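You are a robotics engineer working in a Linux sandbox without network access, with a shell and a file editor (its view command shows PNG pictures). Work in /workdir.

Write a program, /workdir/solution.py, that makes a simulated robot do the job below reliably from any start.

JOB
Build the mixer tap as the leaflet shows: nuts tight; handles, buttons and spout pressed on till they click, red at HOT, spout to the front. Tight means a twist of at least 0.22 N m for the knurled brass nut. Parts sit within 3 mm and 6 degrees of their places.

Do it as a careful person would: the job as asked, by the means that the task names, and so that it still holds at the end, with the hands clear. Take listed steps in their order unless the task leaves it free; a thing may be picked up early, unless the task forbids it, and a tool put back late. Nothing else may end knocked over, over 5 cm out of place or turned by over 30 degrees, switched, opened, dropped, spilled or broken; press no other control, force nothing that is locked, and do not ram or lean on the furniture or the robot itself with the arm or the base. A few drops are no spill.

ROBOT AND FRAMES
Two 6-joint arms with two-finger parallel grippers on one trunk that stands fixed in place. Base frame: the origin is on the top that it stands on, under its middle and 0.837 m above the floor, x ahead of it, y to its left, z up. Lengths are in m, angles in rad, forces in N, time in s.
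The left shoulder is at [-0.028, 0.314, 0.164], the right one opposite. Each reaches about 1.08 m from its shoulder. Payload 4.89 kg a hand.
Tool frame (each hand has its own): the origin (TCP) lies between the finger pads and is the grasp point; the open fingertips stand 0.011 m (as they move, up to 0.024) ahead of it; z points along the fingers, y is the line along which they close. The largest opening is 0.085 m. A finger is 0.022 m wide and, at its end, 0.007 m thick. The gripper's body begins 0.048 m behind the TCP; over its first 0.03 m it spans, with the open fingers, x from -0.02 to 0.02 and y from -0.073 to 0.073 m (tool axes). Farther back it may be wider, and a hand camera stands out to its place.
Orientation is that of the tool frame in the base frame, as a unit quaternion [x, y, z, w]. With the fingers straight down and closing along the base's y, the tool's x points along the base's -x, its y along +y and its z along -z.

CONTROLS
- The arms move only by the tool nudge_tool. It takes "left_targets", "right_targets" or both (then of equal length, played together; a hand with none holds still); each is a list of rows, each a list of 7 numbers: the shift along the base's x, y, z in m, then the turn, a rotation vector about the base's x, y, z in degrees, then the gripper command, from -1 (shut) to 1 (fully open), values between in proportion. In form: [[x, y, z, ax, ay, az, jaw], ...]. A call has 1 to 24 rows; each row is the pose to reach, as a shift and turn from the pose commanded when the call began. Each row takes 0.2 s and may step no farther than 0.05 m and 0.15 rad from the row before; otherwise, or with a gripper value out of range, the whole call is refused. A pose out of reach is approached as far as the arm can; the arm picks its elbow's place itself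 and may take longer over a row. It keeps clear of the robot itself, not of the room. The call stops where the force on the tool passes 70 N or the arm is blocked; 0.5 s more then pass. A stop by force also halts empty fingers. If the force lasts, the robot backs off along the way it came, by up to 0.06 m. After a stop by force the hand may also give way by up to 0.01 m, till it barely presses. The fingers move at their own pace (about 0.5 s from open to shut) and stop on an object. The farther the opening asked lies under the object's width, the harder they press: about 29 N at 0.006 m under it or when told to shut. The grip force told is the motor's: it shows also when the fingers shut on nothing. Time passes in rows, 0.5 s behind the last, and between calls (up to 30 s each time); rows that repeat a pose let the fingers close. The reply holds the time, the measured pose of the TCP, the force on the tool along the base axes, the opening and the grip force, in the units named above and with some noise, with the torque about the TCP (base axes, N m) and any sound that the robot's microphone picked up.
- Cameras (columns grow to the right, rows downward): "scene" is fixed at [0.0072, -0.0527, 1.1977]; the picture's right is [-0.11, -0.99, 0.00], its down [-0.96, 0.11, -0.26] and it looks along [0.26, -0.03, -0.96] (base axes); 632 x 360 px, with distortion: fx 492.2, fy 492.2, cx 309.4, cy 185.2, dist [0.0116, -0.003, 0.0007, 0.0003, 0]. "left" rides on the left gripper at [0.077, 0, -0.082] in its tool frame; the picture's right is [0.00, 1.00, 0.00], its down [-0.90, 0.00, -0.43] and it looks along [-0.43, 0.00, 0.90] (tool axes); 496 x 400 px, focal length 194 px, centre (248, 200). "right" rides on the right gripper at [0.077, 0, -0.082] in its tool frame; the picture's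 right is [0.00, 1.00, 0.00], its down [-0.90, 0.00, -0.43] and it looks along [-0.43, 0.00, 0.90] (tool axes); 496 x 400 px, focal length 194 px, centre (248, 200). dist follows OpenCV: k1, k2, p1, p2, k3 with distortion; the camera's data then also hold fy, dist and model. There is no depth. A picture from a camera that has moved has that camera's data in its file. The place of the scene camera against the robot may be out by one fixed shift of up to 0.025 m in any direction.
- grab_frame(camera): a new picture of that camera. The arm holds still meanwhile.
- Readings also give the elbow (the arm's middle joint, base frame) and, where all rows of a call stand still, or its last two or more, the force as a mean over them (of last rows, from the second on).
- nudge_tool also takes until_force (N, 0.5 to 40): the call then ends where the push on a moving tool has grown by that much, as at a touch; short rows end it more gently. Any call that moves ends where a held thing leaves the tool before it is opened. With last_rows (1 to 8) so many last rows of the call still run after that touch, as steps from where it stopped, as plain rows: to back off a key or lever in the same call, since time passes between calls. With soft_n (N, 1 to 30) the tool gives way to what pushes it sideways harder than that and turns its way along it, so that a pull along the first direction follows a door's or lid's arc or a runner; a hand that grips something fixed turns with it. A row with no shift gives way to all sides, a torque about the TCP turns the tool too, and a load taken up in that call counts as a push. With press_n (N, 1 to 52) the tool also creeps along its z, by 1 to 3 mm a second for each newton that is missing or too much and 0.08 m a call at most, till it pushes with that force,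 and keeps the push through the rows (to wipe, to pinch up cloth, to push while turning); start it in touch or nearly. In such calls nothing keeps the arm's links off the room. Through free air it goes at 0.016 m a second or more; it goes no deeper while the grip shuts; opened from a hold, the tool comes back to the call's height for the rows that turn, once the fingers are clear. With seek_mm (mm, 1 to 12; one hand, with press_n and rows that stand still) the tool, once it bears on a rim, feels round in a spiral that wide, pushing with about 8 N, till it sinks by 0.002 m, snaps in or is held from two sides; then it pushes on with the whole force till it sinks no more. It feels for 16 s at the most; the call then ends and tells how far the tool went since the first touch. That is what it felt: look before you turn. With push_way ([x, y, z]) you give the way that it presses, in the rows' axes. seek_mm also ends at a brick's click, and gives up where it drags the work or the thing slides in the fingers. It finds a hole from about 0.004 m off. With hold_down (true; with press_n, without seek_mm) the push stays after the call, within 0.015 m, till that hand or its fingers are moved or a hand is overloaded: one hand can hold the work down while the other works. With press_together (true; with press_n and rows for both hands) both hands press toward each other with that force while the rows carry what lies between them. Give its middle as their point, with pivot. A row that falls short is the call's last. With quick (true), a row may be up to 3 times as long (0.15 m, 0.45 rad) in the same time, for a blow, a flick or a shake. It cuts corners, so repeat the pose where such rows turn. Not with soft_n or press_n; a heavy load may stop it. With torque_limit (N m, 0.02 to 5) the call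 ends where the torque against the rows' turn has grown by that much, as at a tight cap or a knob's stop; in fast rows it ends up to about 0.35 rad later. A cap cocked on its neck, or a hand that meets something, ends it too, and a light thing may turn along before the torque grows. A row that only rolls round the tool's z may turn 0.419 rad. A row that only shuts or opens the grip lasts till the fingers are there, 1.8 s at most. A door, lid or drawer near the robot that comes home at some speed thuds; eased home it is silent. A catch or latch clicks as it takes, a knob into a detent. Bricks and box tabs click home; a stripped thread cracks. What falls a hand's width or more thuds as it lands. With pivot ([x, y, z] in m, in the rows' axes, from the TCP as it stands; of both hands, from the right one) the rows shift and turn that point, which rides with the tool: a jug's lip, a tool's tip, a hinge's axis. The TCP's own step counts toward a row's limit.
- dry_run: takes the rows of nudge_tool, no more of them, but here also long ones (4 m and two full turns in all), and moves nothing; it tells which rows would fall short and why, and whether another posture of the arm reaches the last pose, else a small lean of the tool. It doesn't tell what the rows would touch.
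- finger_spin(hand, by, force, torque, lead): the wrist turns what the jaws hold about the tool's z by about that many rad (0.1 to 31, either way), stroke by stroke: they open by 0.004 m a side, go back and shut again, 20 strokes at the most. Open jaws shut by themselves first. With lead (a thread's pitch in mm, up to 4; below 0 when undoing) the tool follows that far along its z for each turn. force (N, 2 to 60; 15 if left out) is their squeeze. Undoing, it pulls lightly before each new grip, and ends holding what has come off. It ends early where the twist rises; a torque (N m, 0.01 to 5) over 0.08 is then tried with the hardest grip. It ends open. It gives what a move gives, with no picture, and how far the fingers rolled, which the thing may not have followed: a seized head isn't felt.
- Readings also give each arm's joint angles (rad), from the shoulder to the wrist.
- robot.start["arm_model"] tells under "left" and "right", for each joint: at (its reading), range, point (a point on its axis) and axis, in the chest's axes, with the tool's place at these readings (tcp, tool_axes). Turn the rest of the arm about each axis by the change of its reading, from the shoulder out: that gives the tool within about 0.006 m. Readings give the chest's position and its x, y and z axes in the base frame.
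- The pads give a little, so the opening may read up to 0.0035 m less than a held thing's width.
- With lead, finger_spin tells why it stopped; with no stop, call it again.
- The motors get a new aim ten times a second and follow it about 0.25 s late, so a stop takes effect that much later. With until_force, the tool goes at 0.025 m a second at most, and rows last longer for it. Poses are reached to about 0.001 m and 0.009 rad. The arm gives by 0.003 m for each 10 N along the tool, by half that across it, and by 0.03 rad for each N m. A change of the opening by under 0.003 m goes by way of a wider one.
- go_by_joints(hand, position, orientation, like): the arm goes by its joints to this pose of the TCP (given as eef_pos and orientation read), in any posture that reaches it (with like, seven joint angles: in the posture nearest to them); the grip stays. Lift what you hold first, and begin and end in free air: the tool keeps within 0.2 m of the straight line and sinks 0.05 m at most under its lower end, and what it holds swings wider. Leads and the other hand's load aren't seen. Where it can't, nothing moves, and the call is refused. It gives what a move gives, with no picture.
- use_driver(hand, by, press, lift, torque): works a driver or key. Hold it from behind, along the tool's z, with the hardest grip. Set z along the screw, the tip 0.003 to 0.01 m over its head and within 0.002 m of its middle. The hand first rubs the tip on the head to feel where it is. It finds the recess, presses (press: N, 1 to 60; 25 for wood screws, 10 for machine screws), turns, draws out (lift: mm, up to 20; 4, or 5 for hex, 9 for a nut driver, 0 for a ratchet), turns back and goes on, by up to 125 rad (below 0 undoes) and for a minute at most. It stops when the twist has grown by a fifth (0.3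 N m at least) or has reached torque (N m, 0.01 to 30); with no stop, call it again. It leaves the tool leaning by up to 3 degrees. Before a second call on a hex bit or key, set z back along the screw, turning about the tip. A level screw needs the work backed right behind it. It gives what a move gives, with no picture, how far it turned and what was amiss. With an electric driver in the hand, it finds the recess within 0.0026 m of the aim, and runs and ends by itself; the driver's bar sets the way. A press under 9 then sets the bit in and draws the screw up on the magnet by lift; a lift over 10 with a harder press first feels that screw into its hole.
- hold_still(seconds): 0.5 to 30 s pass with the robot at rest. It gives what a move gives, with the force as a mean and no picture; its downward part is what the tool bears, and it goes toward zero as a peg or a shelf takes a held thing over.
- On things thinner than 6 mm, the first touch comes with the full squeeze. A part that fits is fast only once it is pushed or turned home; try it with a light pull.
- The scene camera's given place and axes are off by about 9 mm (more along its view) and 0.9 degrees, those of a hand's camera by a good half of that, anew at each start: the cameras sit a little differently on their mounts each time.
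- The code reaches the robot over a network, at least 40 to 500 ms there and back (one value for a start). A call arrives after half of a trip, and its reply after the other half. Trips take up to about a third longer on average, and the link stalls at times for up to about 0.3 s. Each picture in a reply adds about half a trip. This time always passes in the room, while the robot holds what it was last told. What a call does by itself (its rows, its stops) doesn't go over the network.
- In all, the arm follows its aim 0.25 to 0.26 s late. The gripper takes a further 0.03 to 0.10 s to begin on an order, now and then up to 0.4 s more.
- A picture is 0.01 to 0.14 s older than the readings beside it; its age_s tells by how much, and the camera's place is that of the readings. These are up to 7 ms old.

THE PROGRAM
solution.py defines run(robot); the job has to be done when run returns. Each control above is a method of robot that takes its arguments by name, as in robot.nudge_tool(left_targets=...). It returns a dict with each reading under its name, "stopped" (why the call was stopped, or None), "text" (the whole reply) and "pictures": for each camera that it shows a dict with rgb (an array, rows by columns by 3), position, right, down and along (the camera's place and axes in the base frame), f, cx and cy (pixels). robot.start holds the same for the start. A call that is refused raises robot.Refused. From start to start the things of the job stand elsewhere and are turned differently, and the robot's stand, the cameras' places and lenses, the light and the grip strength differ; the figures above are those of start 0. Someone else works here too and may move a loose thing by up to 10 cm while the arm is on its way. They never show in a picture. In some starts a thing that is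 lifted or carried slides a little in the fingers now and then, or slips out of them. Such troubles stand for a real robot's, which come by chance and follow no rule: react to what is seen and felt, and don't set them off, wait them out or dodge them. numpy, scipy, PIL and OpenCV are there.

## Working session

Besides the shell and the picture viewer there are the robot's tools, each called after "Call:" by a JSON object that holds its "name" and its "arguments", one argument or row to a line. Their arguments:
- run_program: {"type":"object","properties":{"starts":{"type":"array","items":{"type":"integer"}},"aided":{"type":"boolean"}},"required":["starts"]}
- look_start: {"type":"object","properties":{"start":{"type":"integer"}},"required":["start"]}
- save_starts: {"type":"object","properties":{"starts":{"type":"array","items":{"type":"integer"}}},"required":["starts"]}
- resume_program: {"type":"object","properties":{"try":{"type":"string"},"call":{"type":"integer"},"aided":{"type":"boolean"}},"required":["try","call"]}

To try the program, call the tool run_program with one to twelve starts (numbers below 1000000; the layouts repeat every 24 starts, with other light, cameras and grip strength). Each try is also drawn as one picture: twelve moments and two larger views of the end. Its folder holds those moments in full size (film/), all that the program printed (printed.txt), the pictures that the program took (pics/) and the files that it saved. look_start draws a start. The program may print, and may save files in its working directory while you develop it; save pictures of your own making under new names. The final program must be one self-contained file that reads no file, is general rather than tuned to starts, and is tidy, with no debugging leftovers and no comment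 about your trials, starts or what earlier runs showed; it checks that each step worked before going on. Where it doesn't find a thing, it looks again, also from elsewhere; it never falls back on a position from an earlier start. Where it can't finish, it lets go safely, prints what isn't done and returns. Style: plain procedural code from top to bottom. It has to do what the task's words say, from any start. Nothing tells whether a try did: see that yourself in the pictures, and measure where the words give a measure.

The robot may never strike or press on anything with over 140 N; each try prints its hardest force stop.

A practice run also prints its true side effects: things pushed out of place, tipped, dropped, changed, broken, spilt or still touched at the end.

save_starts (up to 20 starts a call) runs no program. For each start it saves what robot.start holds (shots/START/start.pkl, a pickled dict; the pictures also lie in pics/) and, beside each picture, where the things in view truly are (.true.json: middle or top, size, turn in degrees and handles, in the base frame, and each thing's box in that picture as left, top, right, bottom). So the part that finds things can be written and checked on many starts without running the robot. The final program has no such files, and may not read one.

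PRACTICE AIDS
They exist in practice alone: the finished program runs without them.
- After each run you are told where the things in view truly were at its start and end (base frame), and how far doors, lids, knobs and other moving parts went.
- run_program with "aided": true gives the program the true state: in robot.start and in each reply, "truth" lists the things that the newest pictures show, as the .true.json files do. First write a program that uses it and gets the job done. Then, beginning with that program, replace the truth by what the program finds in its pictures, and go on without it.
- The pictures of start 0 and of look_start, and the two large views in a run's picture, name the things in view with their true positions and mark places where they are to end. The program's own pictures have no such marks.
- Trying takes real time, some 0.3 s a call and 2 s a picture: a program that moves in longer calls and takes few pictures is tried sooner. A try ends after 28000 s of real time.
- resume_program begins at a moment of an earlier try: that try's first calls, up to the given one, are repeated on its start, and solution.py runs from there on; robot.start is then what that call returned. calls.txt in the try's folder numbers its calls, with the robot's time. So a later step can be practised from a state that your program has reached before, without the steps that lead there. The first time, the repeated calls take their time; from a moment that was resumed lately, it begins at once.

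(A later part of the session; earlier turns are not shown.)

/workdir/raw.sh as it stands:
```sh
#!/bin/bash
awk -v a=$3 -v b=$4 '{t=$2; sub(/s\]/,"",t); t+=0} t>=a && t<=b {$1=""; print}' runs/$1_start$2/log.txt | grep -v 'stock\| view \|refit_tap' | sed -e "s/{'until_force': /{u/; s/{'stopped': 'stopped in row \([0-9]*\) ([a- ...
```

```bash
cd /workdir && ./raw.sh 037 356 1462 1536 125 | head -75; echo; ./raw.sh 037 340 1055 1080 125
```

```text
1463s] R 2 [324.9 -121.4 135.5] F [-0.9 -0.3 -1.1] w 0.0355
1464s] R 23 {u3.5} [324.7 -121.5 131.1] F [0.4 -0.8 -0.7] w 0.0355 foot [-0.1 0. 99.1] TOUCH5
1466s] R 6 {p10.0} [324.9 -121.4 113.3] F [-0.5 1.3 3.8] w 0.0355 foot [0.2 0.1 81.3] snap
1466s] seated foot [0.2 0.1 81.3] clicked True
1466s] press_home
1468s] R 6 {p10.0} [324.9 -121.3 113.2] F [-1.7 -1.6 8.6] w 0.0355 foot [0.1 0.2 81.2]
1470s] R 2 [324.9 -121.3 113.1] F [1.3 0.0 0.0] w 0.0455 pop
1472s] R 1 [324.9 -121.3 113.1] F [-0.4 0.2 0.1] w 0.0455
1473s] R 2 [324.9 -121.3 113.7] F [-1.4 0.0 2.4] w 0.0357 snap
1475s] R 6 {p15.0} [325. -121.3 113.6] F [-4.8 -3.9 17.7] w 0.0357 foot [0.2 0.2 81.6]
1478s] R 2 [324.9 -121.3 113.6] F [-0.1 -0.4 -0.2] w 0.0456 pop
1478s] R 1 [325. -121.1 112.4] F [-0.6 1.0 -0.7] w 0.0456
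1480s] R 2 [325. -121.3 113.1] F [0.0 0.0 1.3] w 0.0356 snap
1482s] R 6 {p21.0} [325. -121.3 113. ] F [-4.9 -3.1 19.3] w 0.0356 foot [0.2 0.2 81. ]
1484s] R 2 [325. -121.3 113. ] F [-0.2 -0.1 0.9] w 0.0455 pop
1485s] R 1 [325.1 -121.1 112. ] F [0.6 0.4 0.5] w 0.0455
1487s] R 2 [325. -121.2 112.3] F [1.0 0.0 -0.1] w 0.0355
1489s] R 6 {p12.0} [325.1 -121.2 112.3] F [-4.3 -2.6 12.8] w 0.0355 foot [0.3 0.2 80.3] snap
1491s] R 2 [325. -121.2 112.5] F [-0.7 -0.3 -0.6] w 0.0462 pop
1492s] R 1 [325. -121.3 111.4] F [-0.2 0.3 1.6] w 0.0462
1494s] R 2 [325. -121.4 111.7] F [0.1 -0.4 -0.3] w 0.0357
1496s] R 6 {p18.0} [325. -121.4 111.6] F [-5.3 -2.5 19.5] w 0.0357 foot [0.2 0. 79.6] snap
1498s] R 2 [325. -121.3 111.9] F [0.8 0.3 -0.1] w 0.0457 pop
1499s] R 1 [324. -120.9 110.5] F [0.0 -0.2 -0.1] w 0.0457
1501s] R 2 [325.1 -121.3 110.9] F [-0.6 -0.7 0.8] w 0.0356 snap
1503s] R 6 {p24.0} [325.1 -121.3 110.8] F [-5.9 -4.2 22.1] w 0.0356 foot [0.3 0.1 78.8]
1504s] R 2 [325.1 -121.3 110.8] F [-0.5 0.5 -0.7] w 0.0454 pop
1505s] R 1 [325.1 -121.4 109.9] F [-1.8 0.4 -0.7] w 0.0454
1507s] R 2 [325. -121.4 110.1] F [1.2 0.0 -0.6] w 0.0354
1507s] TROUBLE the handle does not click on
1508s] R 2 [324.2 -122.1 150.1] F [0.0 0.4 -1.1] w 0.0354
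1508s] ===== handle 3
1510s] R 3 [301.8 -100.8 152.7] F [-0.3 0.3 0.0] w 0.0354
1511s] refit_load True [-0. 0. -3.] turn [-0. -0. -0.] TRUTH-est [0.2 -0.4 -0.2] tilt 0 yaw 91.0
1511s] guide 0.65 socket top-socket [0. 0. 0.]
1514s] R 3 [324.7 -121.5 153.1] F [-0.6 -0.3 0.6] w 0.0354
1516s] R 3 {u5} [324.7 -121.2 142. ] F [0.0 -0.6 -1.1] w 0.0354 foot [-0.3 0.4 113. ]
1517s] R 3 {u5} [324.9 -120.9 132.5] F [0.3 -0.8 0.0] w 0.0354 foot [0.1 0.5 103.5]
1518s] R 2 [324.9 -121. 132.5] F [-0.1 0.0 -0.9] w 0.0354
1520s] R 23 {u3.5} [325. -121. 128.7] F [-0.2 -0.9 0.1] w 0.0354 foot [0.2 0.4 99.7] TOUCH5
1522s] R 6 {p10.0} [325. -121.3 111.7] F [0.3 -0.1 -1.8] w 0.0354 foot [0.2 0.1 82.7]
1522s] seated foot [0.2 0.1 82.7] clicked False
1522s] press_home
1524s] R 6 {p10.0} [325. -121.5 110.2] F [-2.4 -2.2 10.0] w 0.0354 foot [0.2 0. 81.2] snap
1526s] R 2 [325. -121.5 110.2] F [0.5 -0.4 -0.2] w 0.0466 pop
1527s] R 1 [324.9 -121.4 109.5] F [0.4 0.7 -0.9] w 0.0466
1528s] R 2 [324.8 -121.2 110.3] F [-0.7 -0.3 2.6] w 0.0355 snap
1530s] R 6 {p15.0} [324.8 -121.2 110.3] F [-4.2 -3.3 16.4] w 0.0355 foot [0. 0.3 81.3]
1532s] R 2 [324.8 -121.2 110.2] F [-0.1 -0.5 0.3] w 0.0456
1533s] R 2 [324.8 -121.2 110.2] F [-0.2 -0.1 0.2] w 0.0456
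1534s] R 2 [324.9 -121.1 144.6] F [0.7 -0.4 -0.5] w 0.0456
1536s] colour 0.81 score 0.51 handle
1536s] shows_seated True handle 1 score 0.51 dz -0.0 col 0.81
1536s] PLACED handle TRUTH-est [0.1 0.6 -0.5] tilt 0 yaw 90.0
1536s] ===== red button 1
1536s] plan red button R lean 25 [7. 0.] open 32 tilt 0 [197. -465.4 19. ] world 25 25 seat

1055s] R 2 [315.6 -178.2 135.6] F [0.0 -0.8 0.2] w 0.036
1056s] R 2 [315.6 -178.2 135.6] F [0.5 -0.7 -0.4] w 0.036
1061s] R 23 {u3.5} [315.6 -178.6 112.9] F [1.0 2.0 -3.6] w 0.0359 foot [0.1 0.4 80.9] {'stopped': 'stopped in row 22 (right h
1061s] seated foot [0.1 0.4 80.9] clicked True
1061s] press_home
1063s] R 6 {p10.0} [315.7 -178.6 112.9] F [-5.5 3.0 11.0] w 0.0359 foot [0.1 0.5 80.9]
1065s] R 2 [315.7 -178.6 112.9] F [-0.3 -0.3 -0.7] w 0.0461 pop
1066s] R 1 [316.3 -179.2 112.9] F [0.0 -0.1 0.3] w 0.0461
1067s] R 2 [315.4 -178.8 113.5] F [-3.1 1.4 1.8] w 0.036 snap
1069s] R 6 {p15.0} [315.4 -178.8 113.5] F [-7.5 -0.5 14.3] w 0.036 foot [-0.2 0.3 81.5]
1071s] R 2 [315.3 -178.8 113.4] F [-0.4 -1.0 0.0] w 0.046 pop
1072s] R 1 [315.6 -178.7 112.4] F [0.2 -0.3 -1.0] w 0.046
1073s] R 2 [315.5 -178.8 112.8] F [0.2 -1.0 -0.1] w 0.0359 snap
1075s] R 6 {p21.0} [315.5 -178.8 112.6] F [-5.2 -2.3 20.8] w 0.0359 foot [-0. 0.3 80.6]
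1076s] R 2 [315.5 -178.8 112.6] F [-0.6 -0.6 0.4] w 0.0461
1077s] R 2 [315.5 -178.8 112.6] F [-0.7 0.5 -0.1] w 0.0461
1078s] R 2 [316. -179. 137.6] F [-0.3 0.2 0.2] w 0.0461
1080s] colour 0.90 score 0.45 handle
1080s] shows_seated True handle 1 score 0.45 dz -0.3 col 0.90
1080s] PLACED handle TRUTH-est [0.7 -0.1 -0.5] tilt 0 yaw -4.0
1080s] ===== red button 1
1080s] plan red button R lean 25 [7. 0.] open 32 tilt 0 [197.4 -465.3 19. ] world 25 25 seat
```

```bash
cd /workdir && ./raw.sh 037 358 2236 2290 135 | head -60; ./raw.sh 037 356 1845 1884 135 | head -40
```

```text
2238s] R 20 [447.6 -98.2 157.9] F [-0.8 -0.1 -1.3] w 0.016
2241s] R 10 [369.6 39.6 246.9] F [0.5 0.2 -2.1] w 0.016
2242s] refit_load False [-2. -0.2 3.2] turn [0.1 -2. 7.2]
2242s] guide 0.78 riser top-socket [0.1 0.8 0. ] TRUTH-est [0.6 -0.2 0. ] tilt 0 yaw -75.0
2245s] R 5 [369.5 12.6 254.2] F [1.2 -1.1 -0.7] w 0.016
2246s] R 4 {u5} [366.1 11.3 243.2] F [-0.2 0.0 -1.5] w 0.016 foot [-1.3 1. 163. ]
2248s] R 3 {u5} [367.1 11.2 233.1] F [-0.2 -0.4 -0.9] w 0.016 foot [-0.4 0.6 152.9]
2249s] R 2 [367.7 10.6 232.6] F [0.4 -0.6 -1.3] w 0.016
2250s] R 2 [367.7 10.6 232.6] F [0.7 -0.2 -1.0] w 0.016
2250s] R 2 [367.6 10.6 232.6] F [-0.8 0.3 -1.1] w 0.016
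2252s] R 2 [368.4 11.3 233.3] F [0.3 0.3 -1.6] w 0.016
2257s] R 21 {u3.5} [367.6 11.2 212.4] F [-0.3 -1.2 -0.6] w 0.016 foot [0. 0.5 132.2] TOUCH21
2258s] R 6 {p12.0} [367.4 10.8 210.8] F [-4.5 -5.5 12.0] w 0.016 foot [-0.1 0.2 130.6] snap
2258s] seated foot [-0.1 0.2 130.6] clicked True
2258s] press_home
2260s] R 6 {p10.0} [367.4 10.5 210.7] F [-2.0 -4.2 9.4] w 0.016 foot [0. -0. 130.5]
2261s] R 1 [367. 10.1 210.9] F [-1.2 -2.8 1.6] w 0.016
2262s] R 2 [367. 10. 210.8] F [0.0 -0.4 -0.6] w 0.0249 pop
2263s] R 1 [366.9 11.1 212.5] F [-0.4 0.5 0.7] w 0.0249
2264s] R 2 [367.2 11.2 212.4] F [0.6 -0.1 0.1] w 0.016
2266s] R 6 {p15.0} [367.9 11.4 212.1] F [0.3 -1.8 16.1] w 0.016 foot [0.4 0.8 131.9]
2267s] R 1 [367.8 11.3 212.1] F [1.5 1.6 4.4] w 0.016
2269s] R 6 {p21.0} [367.7 11.7 208.5] F [-1.5 -0.2 19.0] w 0.016 foot [0.2 1.1 128.3]
2270s] R 1 [367.3 11.8 208.5] F [2.9 -0.1 3.9] w 0.016
2271s] R 2 [367.3 11.8 208.5] F [-0.5 -0.3 -0.1] w 0.0251
2272s] R 1 [367.9 10.2 208.8] F [-0.8 0.1 -0.1] w 0.0251
2273s] R 2 [368. 10.2 208.8] F [-0.2 0.2 0.4] w 0.0162
2275s] R 6 {p12.0} [368.2 10.2 208.7] F [-1.9 -2.4 12.5] w 0.0162 foot [0.5 0. 128.5]
2276s] R 1 [368. 10.4 208.7] F [1.0 -2.3 4.5] w 0.0162
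2277s] R 6 {p18.0} [368. 10.4 208.3] F [-0.4 -1.9 18.3] w 0.0162 foot [0.5 0.7 128.1]
2278s] R 1 [367.9 10.3 208.4] F [1.1 1.9 3.6] w 0.0162
2280s] R 6 {p24.0} [368. 10.4 202.3] F [-0.9 -0.4 17.4] w 0.0162 foot [0.4 0.6 122.1]
2281s] R 1 [368.1 10.6 202.3] F [-0.2 -0.7 8.1] w 0.0162
2282s] R 2 [368.1 10.6 202.3] F [0.8 -0.8 0.4] w 0.0253
2283s] R 1 [367.6 10.2 201.7] F [-0.8 0.0 0.7] w 0.0253
2284s] R 2 [368. 10.4 201.8] F [2.0 0.2 1.2] w 0.016
2284s] TROUBLE the spout does not click on
2285s] R 2 [367.3 9.9 248.4] F [0.1 0.0 -0.6] w 0.016
2285s] ===== spout 2
2286s] R 3 [368.2 38. 249.8] F [0.0 0.4 -1.8] w 0.016
2288s] refit_load False [6.2 -0.6 -7.5] turn [0.3 5.6 -12. ]
2288s] guide 0.75 riser top-socket [1.7 -0.7 0. ] TRUTH-est [0.2 0.5 0. ] tilt 0 yaw -75.0
1845s] R 2 [249.9 -122.5 233.2] F [0.7 0.3 -1.1] w 0.0162
1846s] R 2 [248.7 -122.1 233.1] F [-0.3 -0.3 -1.8] w 0.0162
1848s] R 2 [248.7 -122.1 233.1] F [0.0 -0.1 -1.9] w 0.0162
1849s] R 2 [248.7 -122.1 233.1] F [0.2 -0.3 -0.8] w 0.0162
1851s] R 20 {u3.5} [249.5 -122.2 225.9] F [-0.1 -0.5 0.4] w 0.0162 foot [0.8 1. 145.6] TOUCH9
1853s] R 6 {p12.0} [249.6 -122.1 225.8] F [-1.1 -0.2 10.2] w 0.0162 foot [0.8 0.9 145.5]
1854s] R 3 [250.3 -122.4 227.7] F [-0.4 -0.1 -0.5] w 0.0162
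1856s] R 16 {u3.5} [250.5 -122.2 226.1] F [1.1 0.2 1.6] w 0.0162 foot [1.8 1. 145.8] TOUCH3
1858s] R 6 {p12.0} [250.7 -122. 226. ] F [-1.0 -0.9 10.8] w 0.0162 foot [1.7 1. 145.7]
1859s] R 3 [248.1 -122.9 226.8] F [0.0 -0.5 -1.0] w 0.0162
1861s] R 16 {u3.5} [248.1 -122.8 225.8] F [-0.5 0.8 -0.6] w 0.0162 foot [-0.6 0.4 145.5] TOUCH4
1863s] R 6 {p12.0} [248.7 -123. 221.9] F [0.4 -2.5 -0.2] w 0.0162 foot [-0. -0.8 141.6]
1863s] seated foot [-0. -0.8 141.6] clicked False
1863s] press_home
1865s] R 6 {p10.0} [248.8 -123.1 210. ] F [-0.4 -7.6 8.2] w 0.0162 foot [0.1 -0.9 129.7] snap
1866s] R 1 [248.8 -123.2 210. ] F [3.7 1.9 -0.1] w 0.0162
1868s] R 2 [248.8 -123.2 209.9] F [0.2 0.3 0.3] w 0.025
1869s] R 2 [248.8 -123.2 209.9] F [0.0 0.1 -0.8] w 0.025
1870s] R 4 [248.5 -123.2 290.7] F [-0.3 -0.3 -0.1] w 0.025
1872s] colour 0.74 score 0.41 spout
1872s] shows_seated True spout 1 score 0.41 dz -0.3 col 0.74
1872s] PLACED spout
1879s] R 24 [213.2 -864.6 329.1] F [0.6 0.4 0.9] w 0.025
1884s] R 18 [-426.4 -677.5 333.9] F [0.4 0.2 0.0] w 0.025
1884s] END
```

```bash
cd /workdir && cat rest.py | head -70; for f in runs/03[2-7]_start*/log.txt; do awk -v f=$f '/===== spout/{on=1} on && /plan spout|refit_load|seated foot|PLACED spout|TROUBLE/{ $1=""; print substr(f,6,12), substr($0,1,150)}' $f | head -8; done
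```

```text
# restore(view file): the program's state as it was when that view was taken
from dev import *
def restore(f, nviews=1):
    d=os.path.dirname(f); fs=sorted(glob.glob(d+'/s[0-9]*.pkl')); k=fs.index(f)
    vs=[loadview(g) for g in fs[k-nviews+1:k+1]]; p=load(f)
    class R: start=vs[-1].read
    begin(R); T=vs[-1].things; now.tray=T[0]
    n=1+p['ntap'] if 'ntap' in p else 1+max(i for i,t in enumerate(T) if i>0 and (t.kind in('plate','socket') or t.origin[2]>0.04 and min(length(level(t.origin-s.origin)) for s in T[2:5])<0.004 and all(u.kind in('plate','socket') or u.origin[2]>0.04 for u in T[1:i])))
    now.tap,now.loose=T[1:n],T[n:]; now.busy=vs[-1].hand
    S=p if 'tint' in p else load(f"cache/state_{d.split('start')[1]}.pk")
    now.tint={h:np.array(t,np.float32) for h,t in S['tint'].items()}; now.leaflet=tuple(np.array(x) for x in S['leaflet'])
    now.mount[now.busy]=p['mount']; now.mount.update(p.get('mounts',{})); now.jaw={h:width_of(h) for h in HANDS}
    return vs
def views_of(run,start): return sorted(glob.glob(f'runs/{run}_start{start}/s[0-9]*.pkl'))
def logof(run,start): return open(f'runs/{run}_start{start}/log.txt').read().split('\n')
def view_at(run,start,t):
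    """file of the last view taken at or before clock t"""
    r=None
    for l in logof(run,start):
        m=re.match(r'\[\d+ (\d+)s\]    view (s\d+_\w+)',l)
        if m and int(m.group(1))<=t: r=m.group(2)
    return f'runs/{run}_start{start}/{r}.pkl'
KIND={'orange seal':'seal','valve cartridge':'cartridge','bell cover':'cover','riser pipe':'riser','coil spring':'spring','black collar':'collar','knurled brass nut':'nut','cross handle':'handle','swan neck':'spout','mixer body':'plate','blue parts board':'tray'}
def truths(vs,kind):
    T={}
    for v in vs:
        for t in v.truth or []:
            if KIND.get(t['name'],t['name'])==kind: T[tuple(np.round(t['centre'],2))]=([int(round(x*1000)) for x in t['centre']],t['tilt'],t['yaw'])
    return list(T.values())
def show(vs,centre,parts=(),half=50,size=260,text=''):
    return [zoom(v,centre,np.vstack([np.zeros((0,3))]+[outline(v,[p])[0] for p in parts]),half=half,size=size,text=text) for v in vs]
034_start2/l  1931s] plan spout right lean 0 [0, 0] room 7.0 open 30 tilt 0 [ 435. -480. 10.] -> [ 418. -139.7 134. ]
034_start2/l  1953s] TROUBLE it slipped out of the fingers
034_start2/l  1978s] TROUBLE no spout can be got hold of
035_start318  1672s] plan spout right lean 0 [0, 0] room 7.0 open 30 tilt 0 [ 442.4 -383. 10. ] -> [223.8 -7.7 134. ]
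035_start318  1695s] TROUBLE a part slipped out of the fingers
035_start318  1722s] plan spout right lean 0 [0, 0] room 7.0 open 30 tilt 0 [ 442.8 -385.1 10. ] -> [223.8 -7.7 134. ]
035_start318  1748s] refit_load score 0.58 [ 2. 0.1 -12.5] turn [-0.3 2.2 -4.4]
035_start318  1845s] TROUBLE the spout does not go down to its seat
035_start318  1849s] refit_load score 0.54 [ 0.6 0. -1.2] turn [0. 0.7 1.3]
035_start318  1899s] seated foot [ 2. 1.1 130.8] clicked False
035_start320  1514s] plan spout right lean 0 [0, 0] room 6.5 open 30 tilt 0 [ 442.3 -333.2 10. ] -> [287.6 95.9 134. ]
035_start320  1540s] refit_load score 0.62 [ 0.2 0. -0.2] turn [0. 0.2 0.1]
035_start320  1553s] seated foot [ -0.2 -0.6 133.9] clicked True
035_start320  1564s] PLACED spout
037_start354  1802s] plan spout right lean 0 [0. 0.] open 30 tilt 0 [ 442.9 -483. 10. ] world -0 -0 seat
037_start354  1823s] TROUBLE a part slipped out of the fingers
037_start354  1848s] plan spout right lean 90 [3.5 0. ] open 30 tilt 97 [ 456.3 -438.9 24.8] world -7 -7 ('RELAY', array([ 269.9, -177.9, 34.4]))
037_start354  1932s] plan spout left lean 75 [0. 0.] open 30 tilt 92 [ 204.7 -178. 13.8] world -17 75 seat
037_start354  1969s] TROUBLE a part slipped out of the fingers
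037_start354  2148s] TROUBLE the left arm was held up on its way
037_start354  2156s] TROUBLE the left arm was held up on its way
037_start354  2163s] TROUBLE the left arm was held up on its way
037_start356  1814s] plan spout right lean 0 [0. 0.] open 30 tilt 0 [ 392.3 -433.3 10. ] world -0 -0 seat
037_start356  1838s] refit_load False [-1.7 0.2 4.2] turn [-0.1 -1.7 -9.1]
037_start356  1863s] seated foot [ -0. -0.8 141.6] clicked False
037_start356  1872s] PLACED spout
037_start358  2213s] plan spout right lean 0 [0. 0.] open 30 tilt 0 [ 442.5 -383.5 10. ] world -0 -0 seat
037_start358  2242s] refit_load False [-2. -0.2 3.2] turn [ 0.1 -2. 7.2]
037_start358  2258s] seated foot [ -0.1 0.2 130.6] clicked True
037_start358  2284s] TROUBLE the spout does not click on
037_start358  2288s] refit_load False [ 6.2 -0.6 -7.5] turn [ 0.3 5.6 -12. ]
037_start358  2300s] seated foot [ 1.7 0.2 143.6] clicked False
037_start358  2322s] TROUBLE the spout does not click on
037_start358  2326s] refit_load False [ 1. 0.6 -5. ] turn [ 1.2 0.9 20.2]
```

```bash
cd /workdir && for f in runs/037_start*/log.txt; do grep -B1 "held up\|no clear way\|does not reach\|refused" $f | grep -v "^--" | awk -v f=${f:14:3} '{ $1=""; print f, $0}' | sed 's/  */ /g' | cut -c1-330 | head -8; done | head -70
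```

```text
336 1997s] view s151_right
336 1997s] TROUBLE the right arm does not reach that far
338 1259s] . nudge right 21 [ 59.9 -876.8 314.5] F [-0.3, 0.0, 0.4] w 0.0319
338 1259s] TROUBLE the right arm was held up on its way
338 1462s] view s099_right
338 1462s] TROUBLE the right arm does not reach that far
338 1818s] plan handle right lean 120 [ 3.5 -3. ] open 32 tilt 178 [ 328. -427.5 40.1] world -60 42 ('RELAY', array([ 285.7, -247.7, 33.6]))
338 1818s] TROUBLE there is no clear way for the left arm
338 1818s] plan handle right lean -135 [3.5 0. ] open 32 tilt 178 [ 328. -427.5 40.1] world 45 -57 ('RELAY', array([ 283.7, -245.7, 29.1]))
338 1818s] TROUBLE there is no clear way for the left arm
339 1770s] view s115_right
339 1770s] TROUBLE the right arm does not reach that far
339 2192s] view s165_right
339 2192s] TROUBLE the right arm does not reach that far
340 1355s] . nudge right 14 [-427.3 -673.3 337.9] F [0.6, 0.7, -0.3] w 0.0302
340 1355s] TROUBLE the right arm was held up on its way
340 1554s] view s121_right
340 1554s] TROUBLE the right arm does not reach that far
340 1565s] . nudge right 19 [-427.5 -678.5 340.6] F [0.0, 0.1, -0.5] w 0.0302
340 1565s] TROUBLE the right arm was held up on its way
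340 1929s] view s170_right
340 1929s] TROUBLE the right arm does not reach that far
347 1463s] view s116_right
347 1463s] TROUBLE the right arm does not reach that far
351 1955s] view s126_right
351 1955s] TROUBLE the right arm does not reach that far
351 2467s] view s176_right
351 2467s] TROUBLE the right arm does not reach that far
354 831s] . nudge left 17 [269.7 329.8 280.9] F [0.6, -0.4, 0.0] w 0.0443
354 831s] TROUBLE there is no clear way for the right arm
354 1676s] view s130_right
354 1676s] TROUBLE the right arm does not reach that far
354 2148s] . nudge left 21 [265.3 80.8 396.9] F [0.1, -0.7, 0.8] w 0.0 {'stopped': 'stopped in row 10 (left hand): the arm was blocked (forearm on something outside); the commanded pose is now the measured one', 'the left forearm leant on something, up to 83 N': '', 'hardest press of base, trunk or arm so far': '43 N', 'stops so
354 2148s] TROUBLE the left arm was held up on its way
354 2156s] . nudge left 12 [256.3 73.6 391.5] F [0.3, -0.3, -0.3] w 0.0002 {'stopped': 'stopped in row 2 (left hand): the arm was blocked (forearm on something outside); the commanded pose is now the measured one', 'the left forearm leant on something, up to 87 N': '', 'hardest press of base, trunk or arm so far': '56 N', 'stops
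354 2156s] TROUBLE the left arm was held up on its way
355 1412s] view s154_right
355 1412s] TROUBLE the right arm does not reach that far
357 915s] view s095_right
357 915s] TROUBLE the right arm does not reach that far
357 1381s] view s154_right
357 1381s] TROUBLE the right arm does not reach that far
357 2341s] . nudge left 13 [270.9 330.7 278.8] F [0.4, -0.1, -0.5] w 0.0444
357 2341s] TROUBLE there is no clear way for the right arm
358 1320s] view s105_right
358 1320s] TROUBLE the right arm does not reach that far
```

```bash
cd /workdir && cat sub.py && cat dev.py | head -40 && grep -n "scene_gap\|travel_gap" src/*.py *.py | grep -v "^solution" | cut -c1-110
```

```text
def sub(f,a,b,n=1):
    s=open(f).read(); assert s.count(a)>=1,(f,a); open(f,'w').write(s.replace(a,b) if n==0 else s.replace(a,b,n))
def cut(f,a,b,new):
    s=open(f).read(); i=s.index(a); j=s.index(b,i+1) if b else len(s); open(f,'w').write(s[:i]+new+s[j:])
import glob,pickle,sys,time,re,os
exec(''.join(open(f).read() for f in sorted(glob.glob('src/[a-z]_*.py'))))
np.set_printoptions(suppress=True,linewidth=200,precision=2)
def load(f): return pickle.load(open(f,'rb'))
def loadview(f,mount=None,h=None):
    p=load(f); r=p['read']
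    if h is None: h=min(('left','right'),key=lambda h:np.linalg.norm(np.array(r[h+'_eef_pos'])-p['position']))
    v=make_view(h,p,np.array(r[h+'_eef_pos']),Rotation.from_quat(r[h+'_orientation']).as_matrix(),r[h+'_grip_width'],p.get('robot',np.zeros((0,4)))); v.held=[thing(*x) for x in p.get('held',[])]; v.things=[thing(*x) for x in p.get('things',[])]; v.truth=p.get('truth'); v.hand=h; v.rgb=p['rgb']; v.read=r; v.name=f
    if int(f.split('runs/')[1][:3])<32: v.given=(np.array(p['position']),Rotation.from_matrix(np.column_stack([p[k] for k in ('right','down','along')])).as_matrix()); v.place,v.axes=v.given
    if mount is None: mount=p.get('mount')
    if mount is not None: correct_view(v,np.array(mount[h] if isinstance(mount,dict) else mount))
    return v
M0={'left':[3.78,-1.43,-7.17,0.17,0.08,0.06],'right':[1.28,-6.94,6.25,0.14,-0.39,-0.24]}
M2={'left':[-3.91,-1.59,-14.57,-0.25,0.32,0.32],'right':[1.43,-5.34,14.43,-0.25,0.02,0.18]}
def V(run,n,m=M0): return loadview(glob.glob(f'runs/{run}*/s{n:03d}*')[0],m)
def zoom(v,centre,pts=(),half=50,size=380,text='',gamma=0.7):
    c=project(v,np.array(centre)); s=size/(2*half)
    im=cv2.warpAffine(v.rgb[...,::-1].copy(),np.array([[s,0,size/2-s*c[0]],[0,s,size/2-s*c[1]]]),(size,size),flags=cv2.INTER_CUBIC)
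    im=(255*(im/255.)**gamma).astype(np.uint8)
    if len(pts):
      for u in (project(v,pts)-c)*s+size/2:
        if abs(u).max()<1e4: cv2.circle(im,(int(u[0]*8),int(u[1]*8)),8,(0,255,0),-1,cv2.LINE_AA,3)
    cv2.putText(im,text,(3,13),0,0.42,(0,255,255),1); return im
def sheet(ims,nc,name='v/a.png'):
    ims=list(ims)
    while len(ims)%nc: ims.append(ims[0]*0)
    cv2.imwrite(name,np.vstack([np.hstack(ims[i:i+nc]) for i in range(0,len(ims),nc)]))
def Rz(deg): return turn(UP*deg*DEG)
src/d_room.py:52:def scene_gap(hand, joints, width, parts):
src/d_room.py:62:def travel_gap(hand, joints):
src/d_room.py:63:    """As scene_gap for the hand with its load, kept over the travel floor; -1 where it meets
src/d_room.py:66:    gaps, lowest = scene_gap(hand, joints, width, things()), carried(tcp, tool, hand_corners(
src/e_move.py:126:    return places[np.minimum(travel_gap(hand, postures), TRAVEL_GAP).argmax()] if len(postur
src/e_move.py:143:            low[low] = np.isnan(postures[:, 0]) | (travel_gap(hand, np.nan_to_num(postures))
src/e_move.py:165:    needed = min(TRAVEL_GAP, *travel_gap(hand, np.array([start, goal]))) - 0.003
src/e_move.py:167:        if all(travel_gap(hand, between(hand, stops, step, step * 9)).min() >= needed for st
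src/j_grip.py:53:    return np.where(robot_gap(hand, joints, width, PARKED[other(hand)]) > 0, scene_gap(hand, 
t19.py:11:    g=[(scene_gap(h,q,w,[p])[0],p.kind) for p in parts]; g0=scene_gap(h,q,w,[])[0]
t54.py:11:        print('  ',h,tcps[k],q[0,5].round(2),*['%.1f'%(1e3*x) for x in (robot_gap(h,np.nan_to_num(q)
t58.py:12:            o.append('%s take %.1f put %.1f (%s)'%(h[0],tk.rooms.max()*1e3,max(ways_to_lay(h,load_,.
t59.py:3:    w=max(now.jaw[hand], width_of(hand)); return np.round(1e3*np.array([robot_gap(hand,q,w,joints_of(
```

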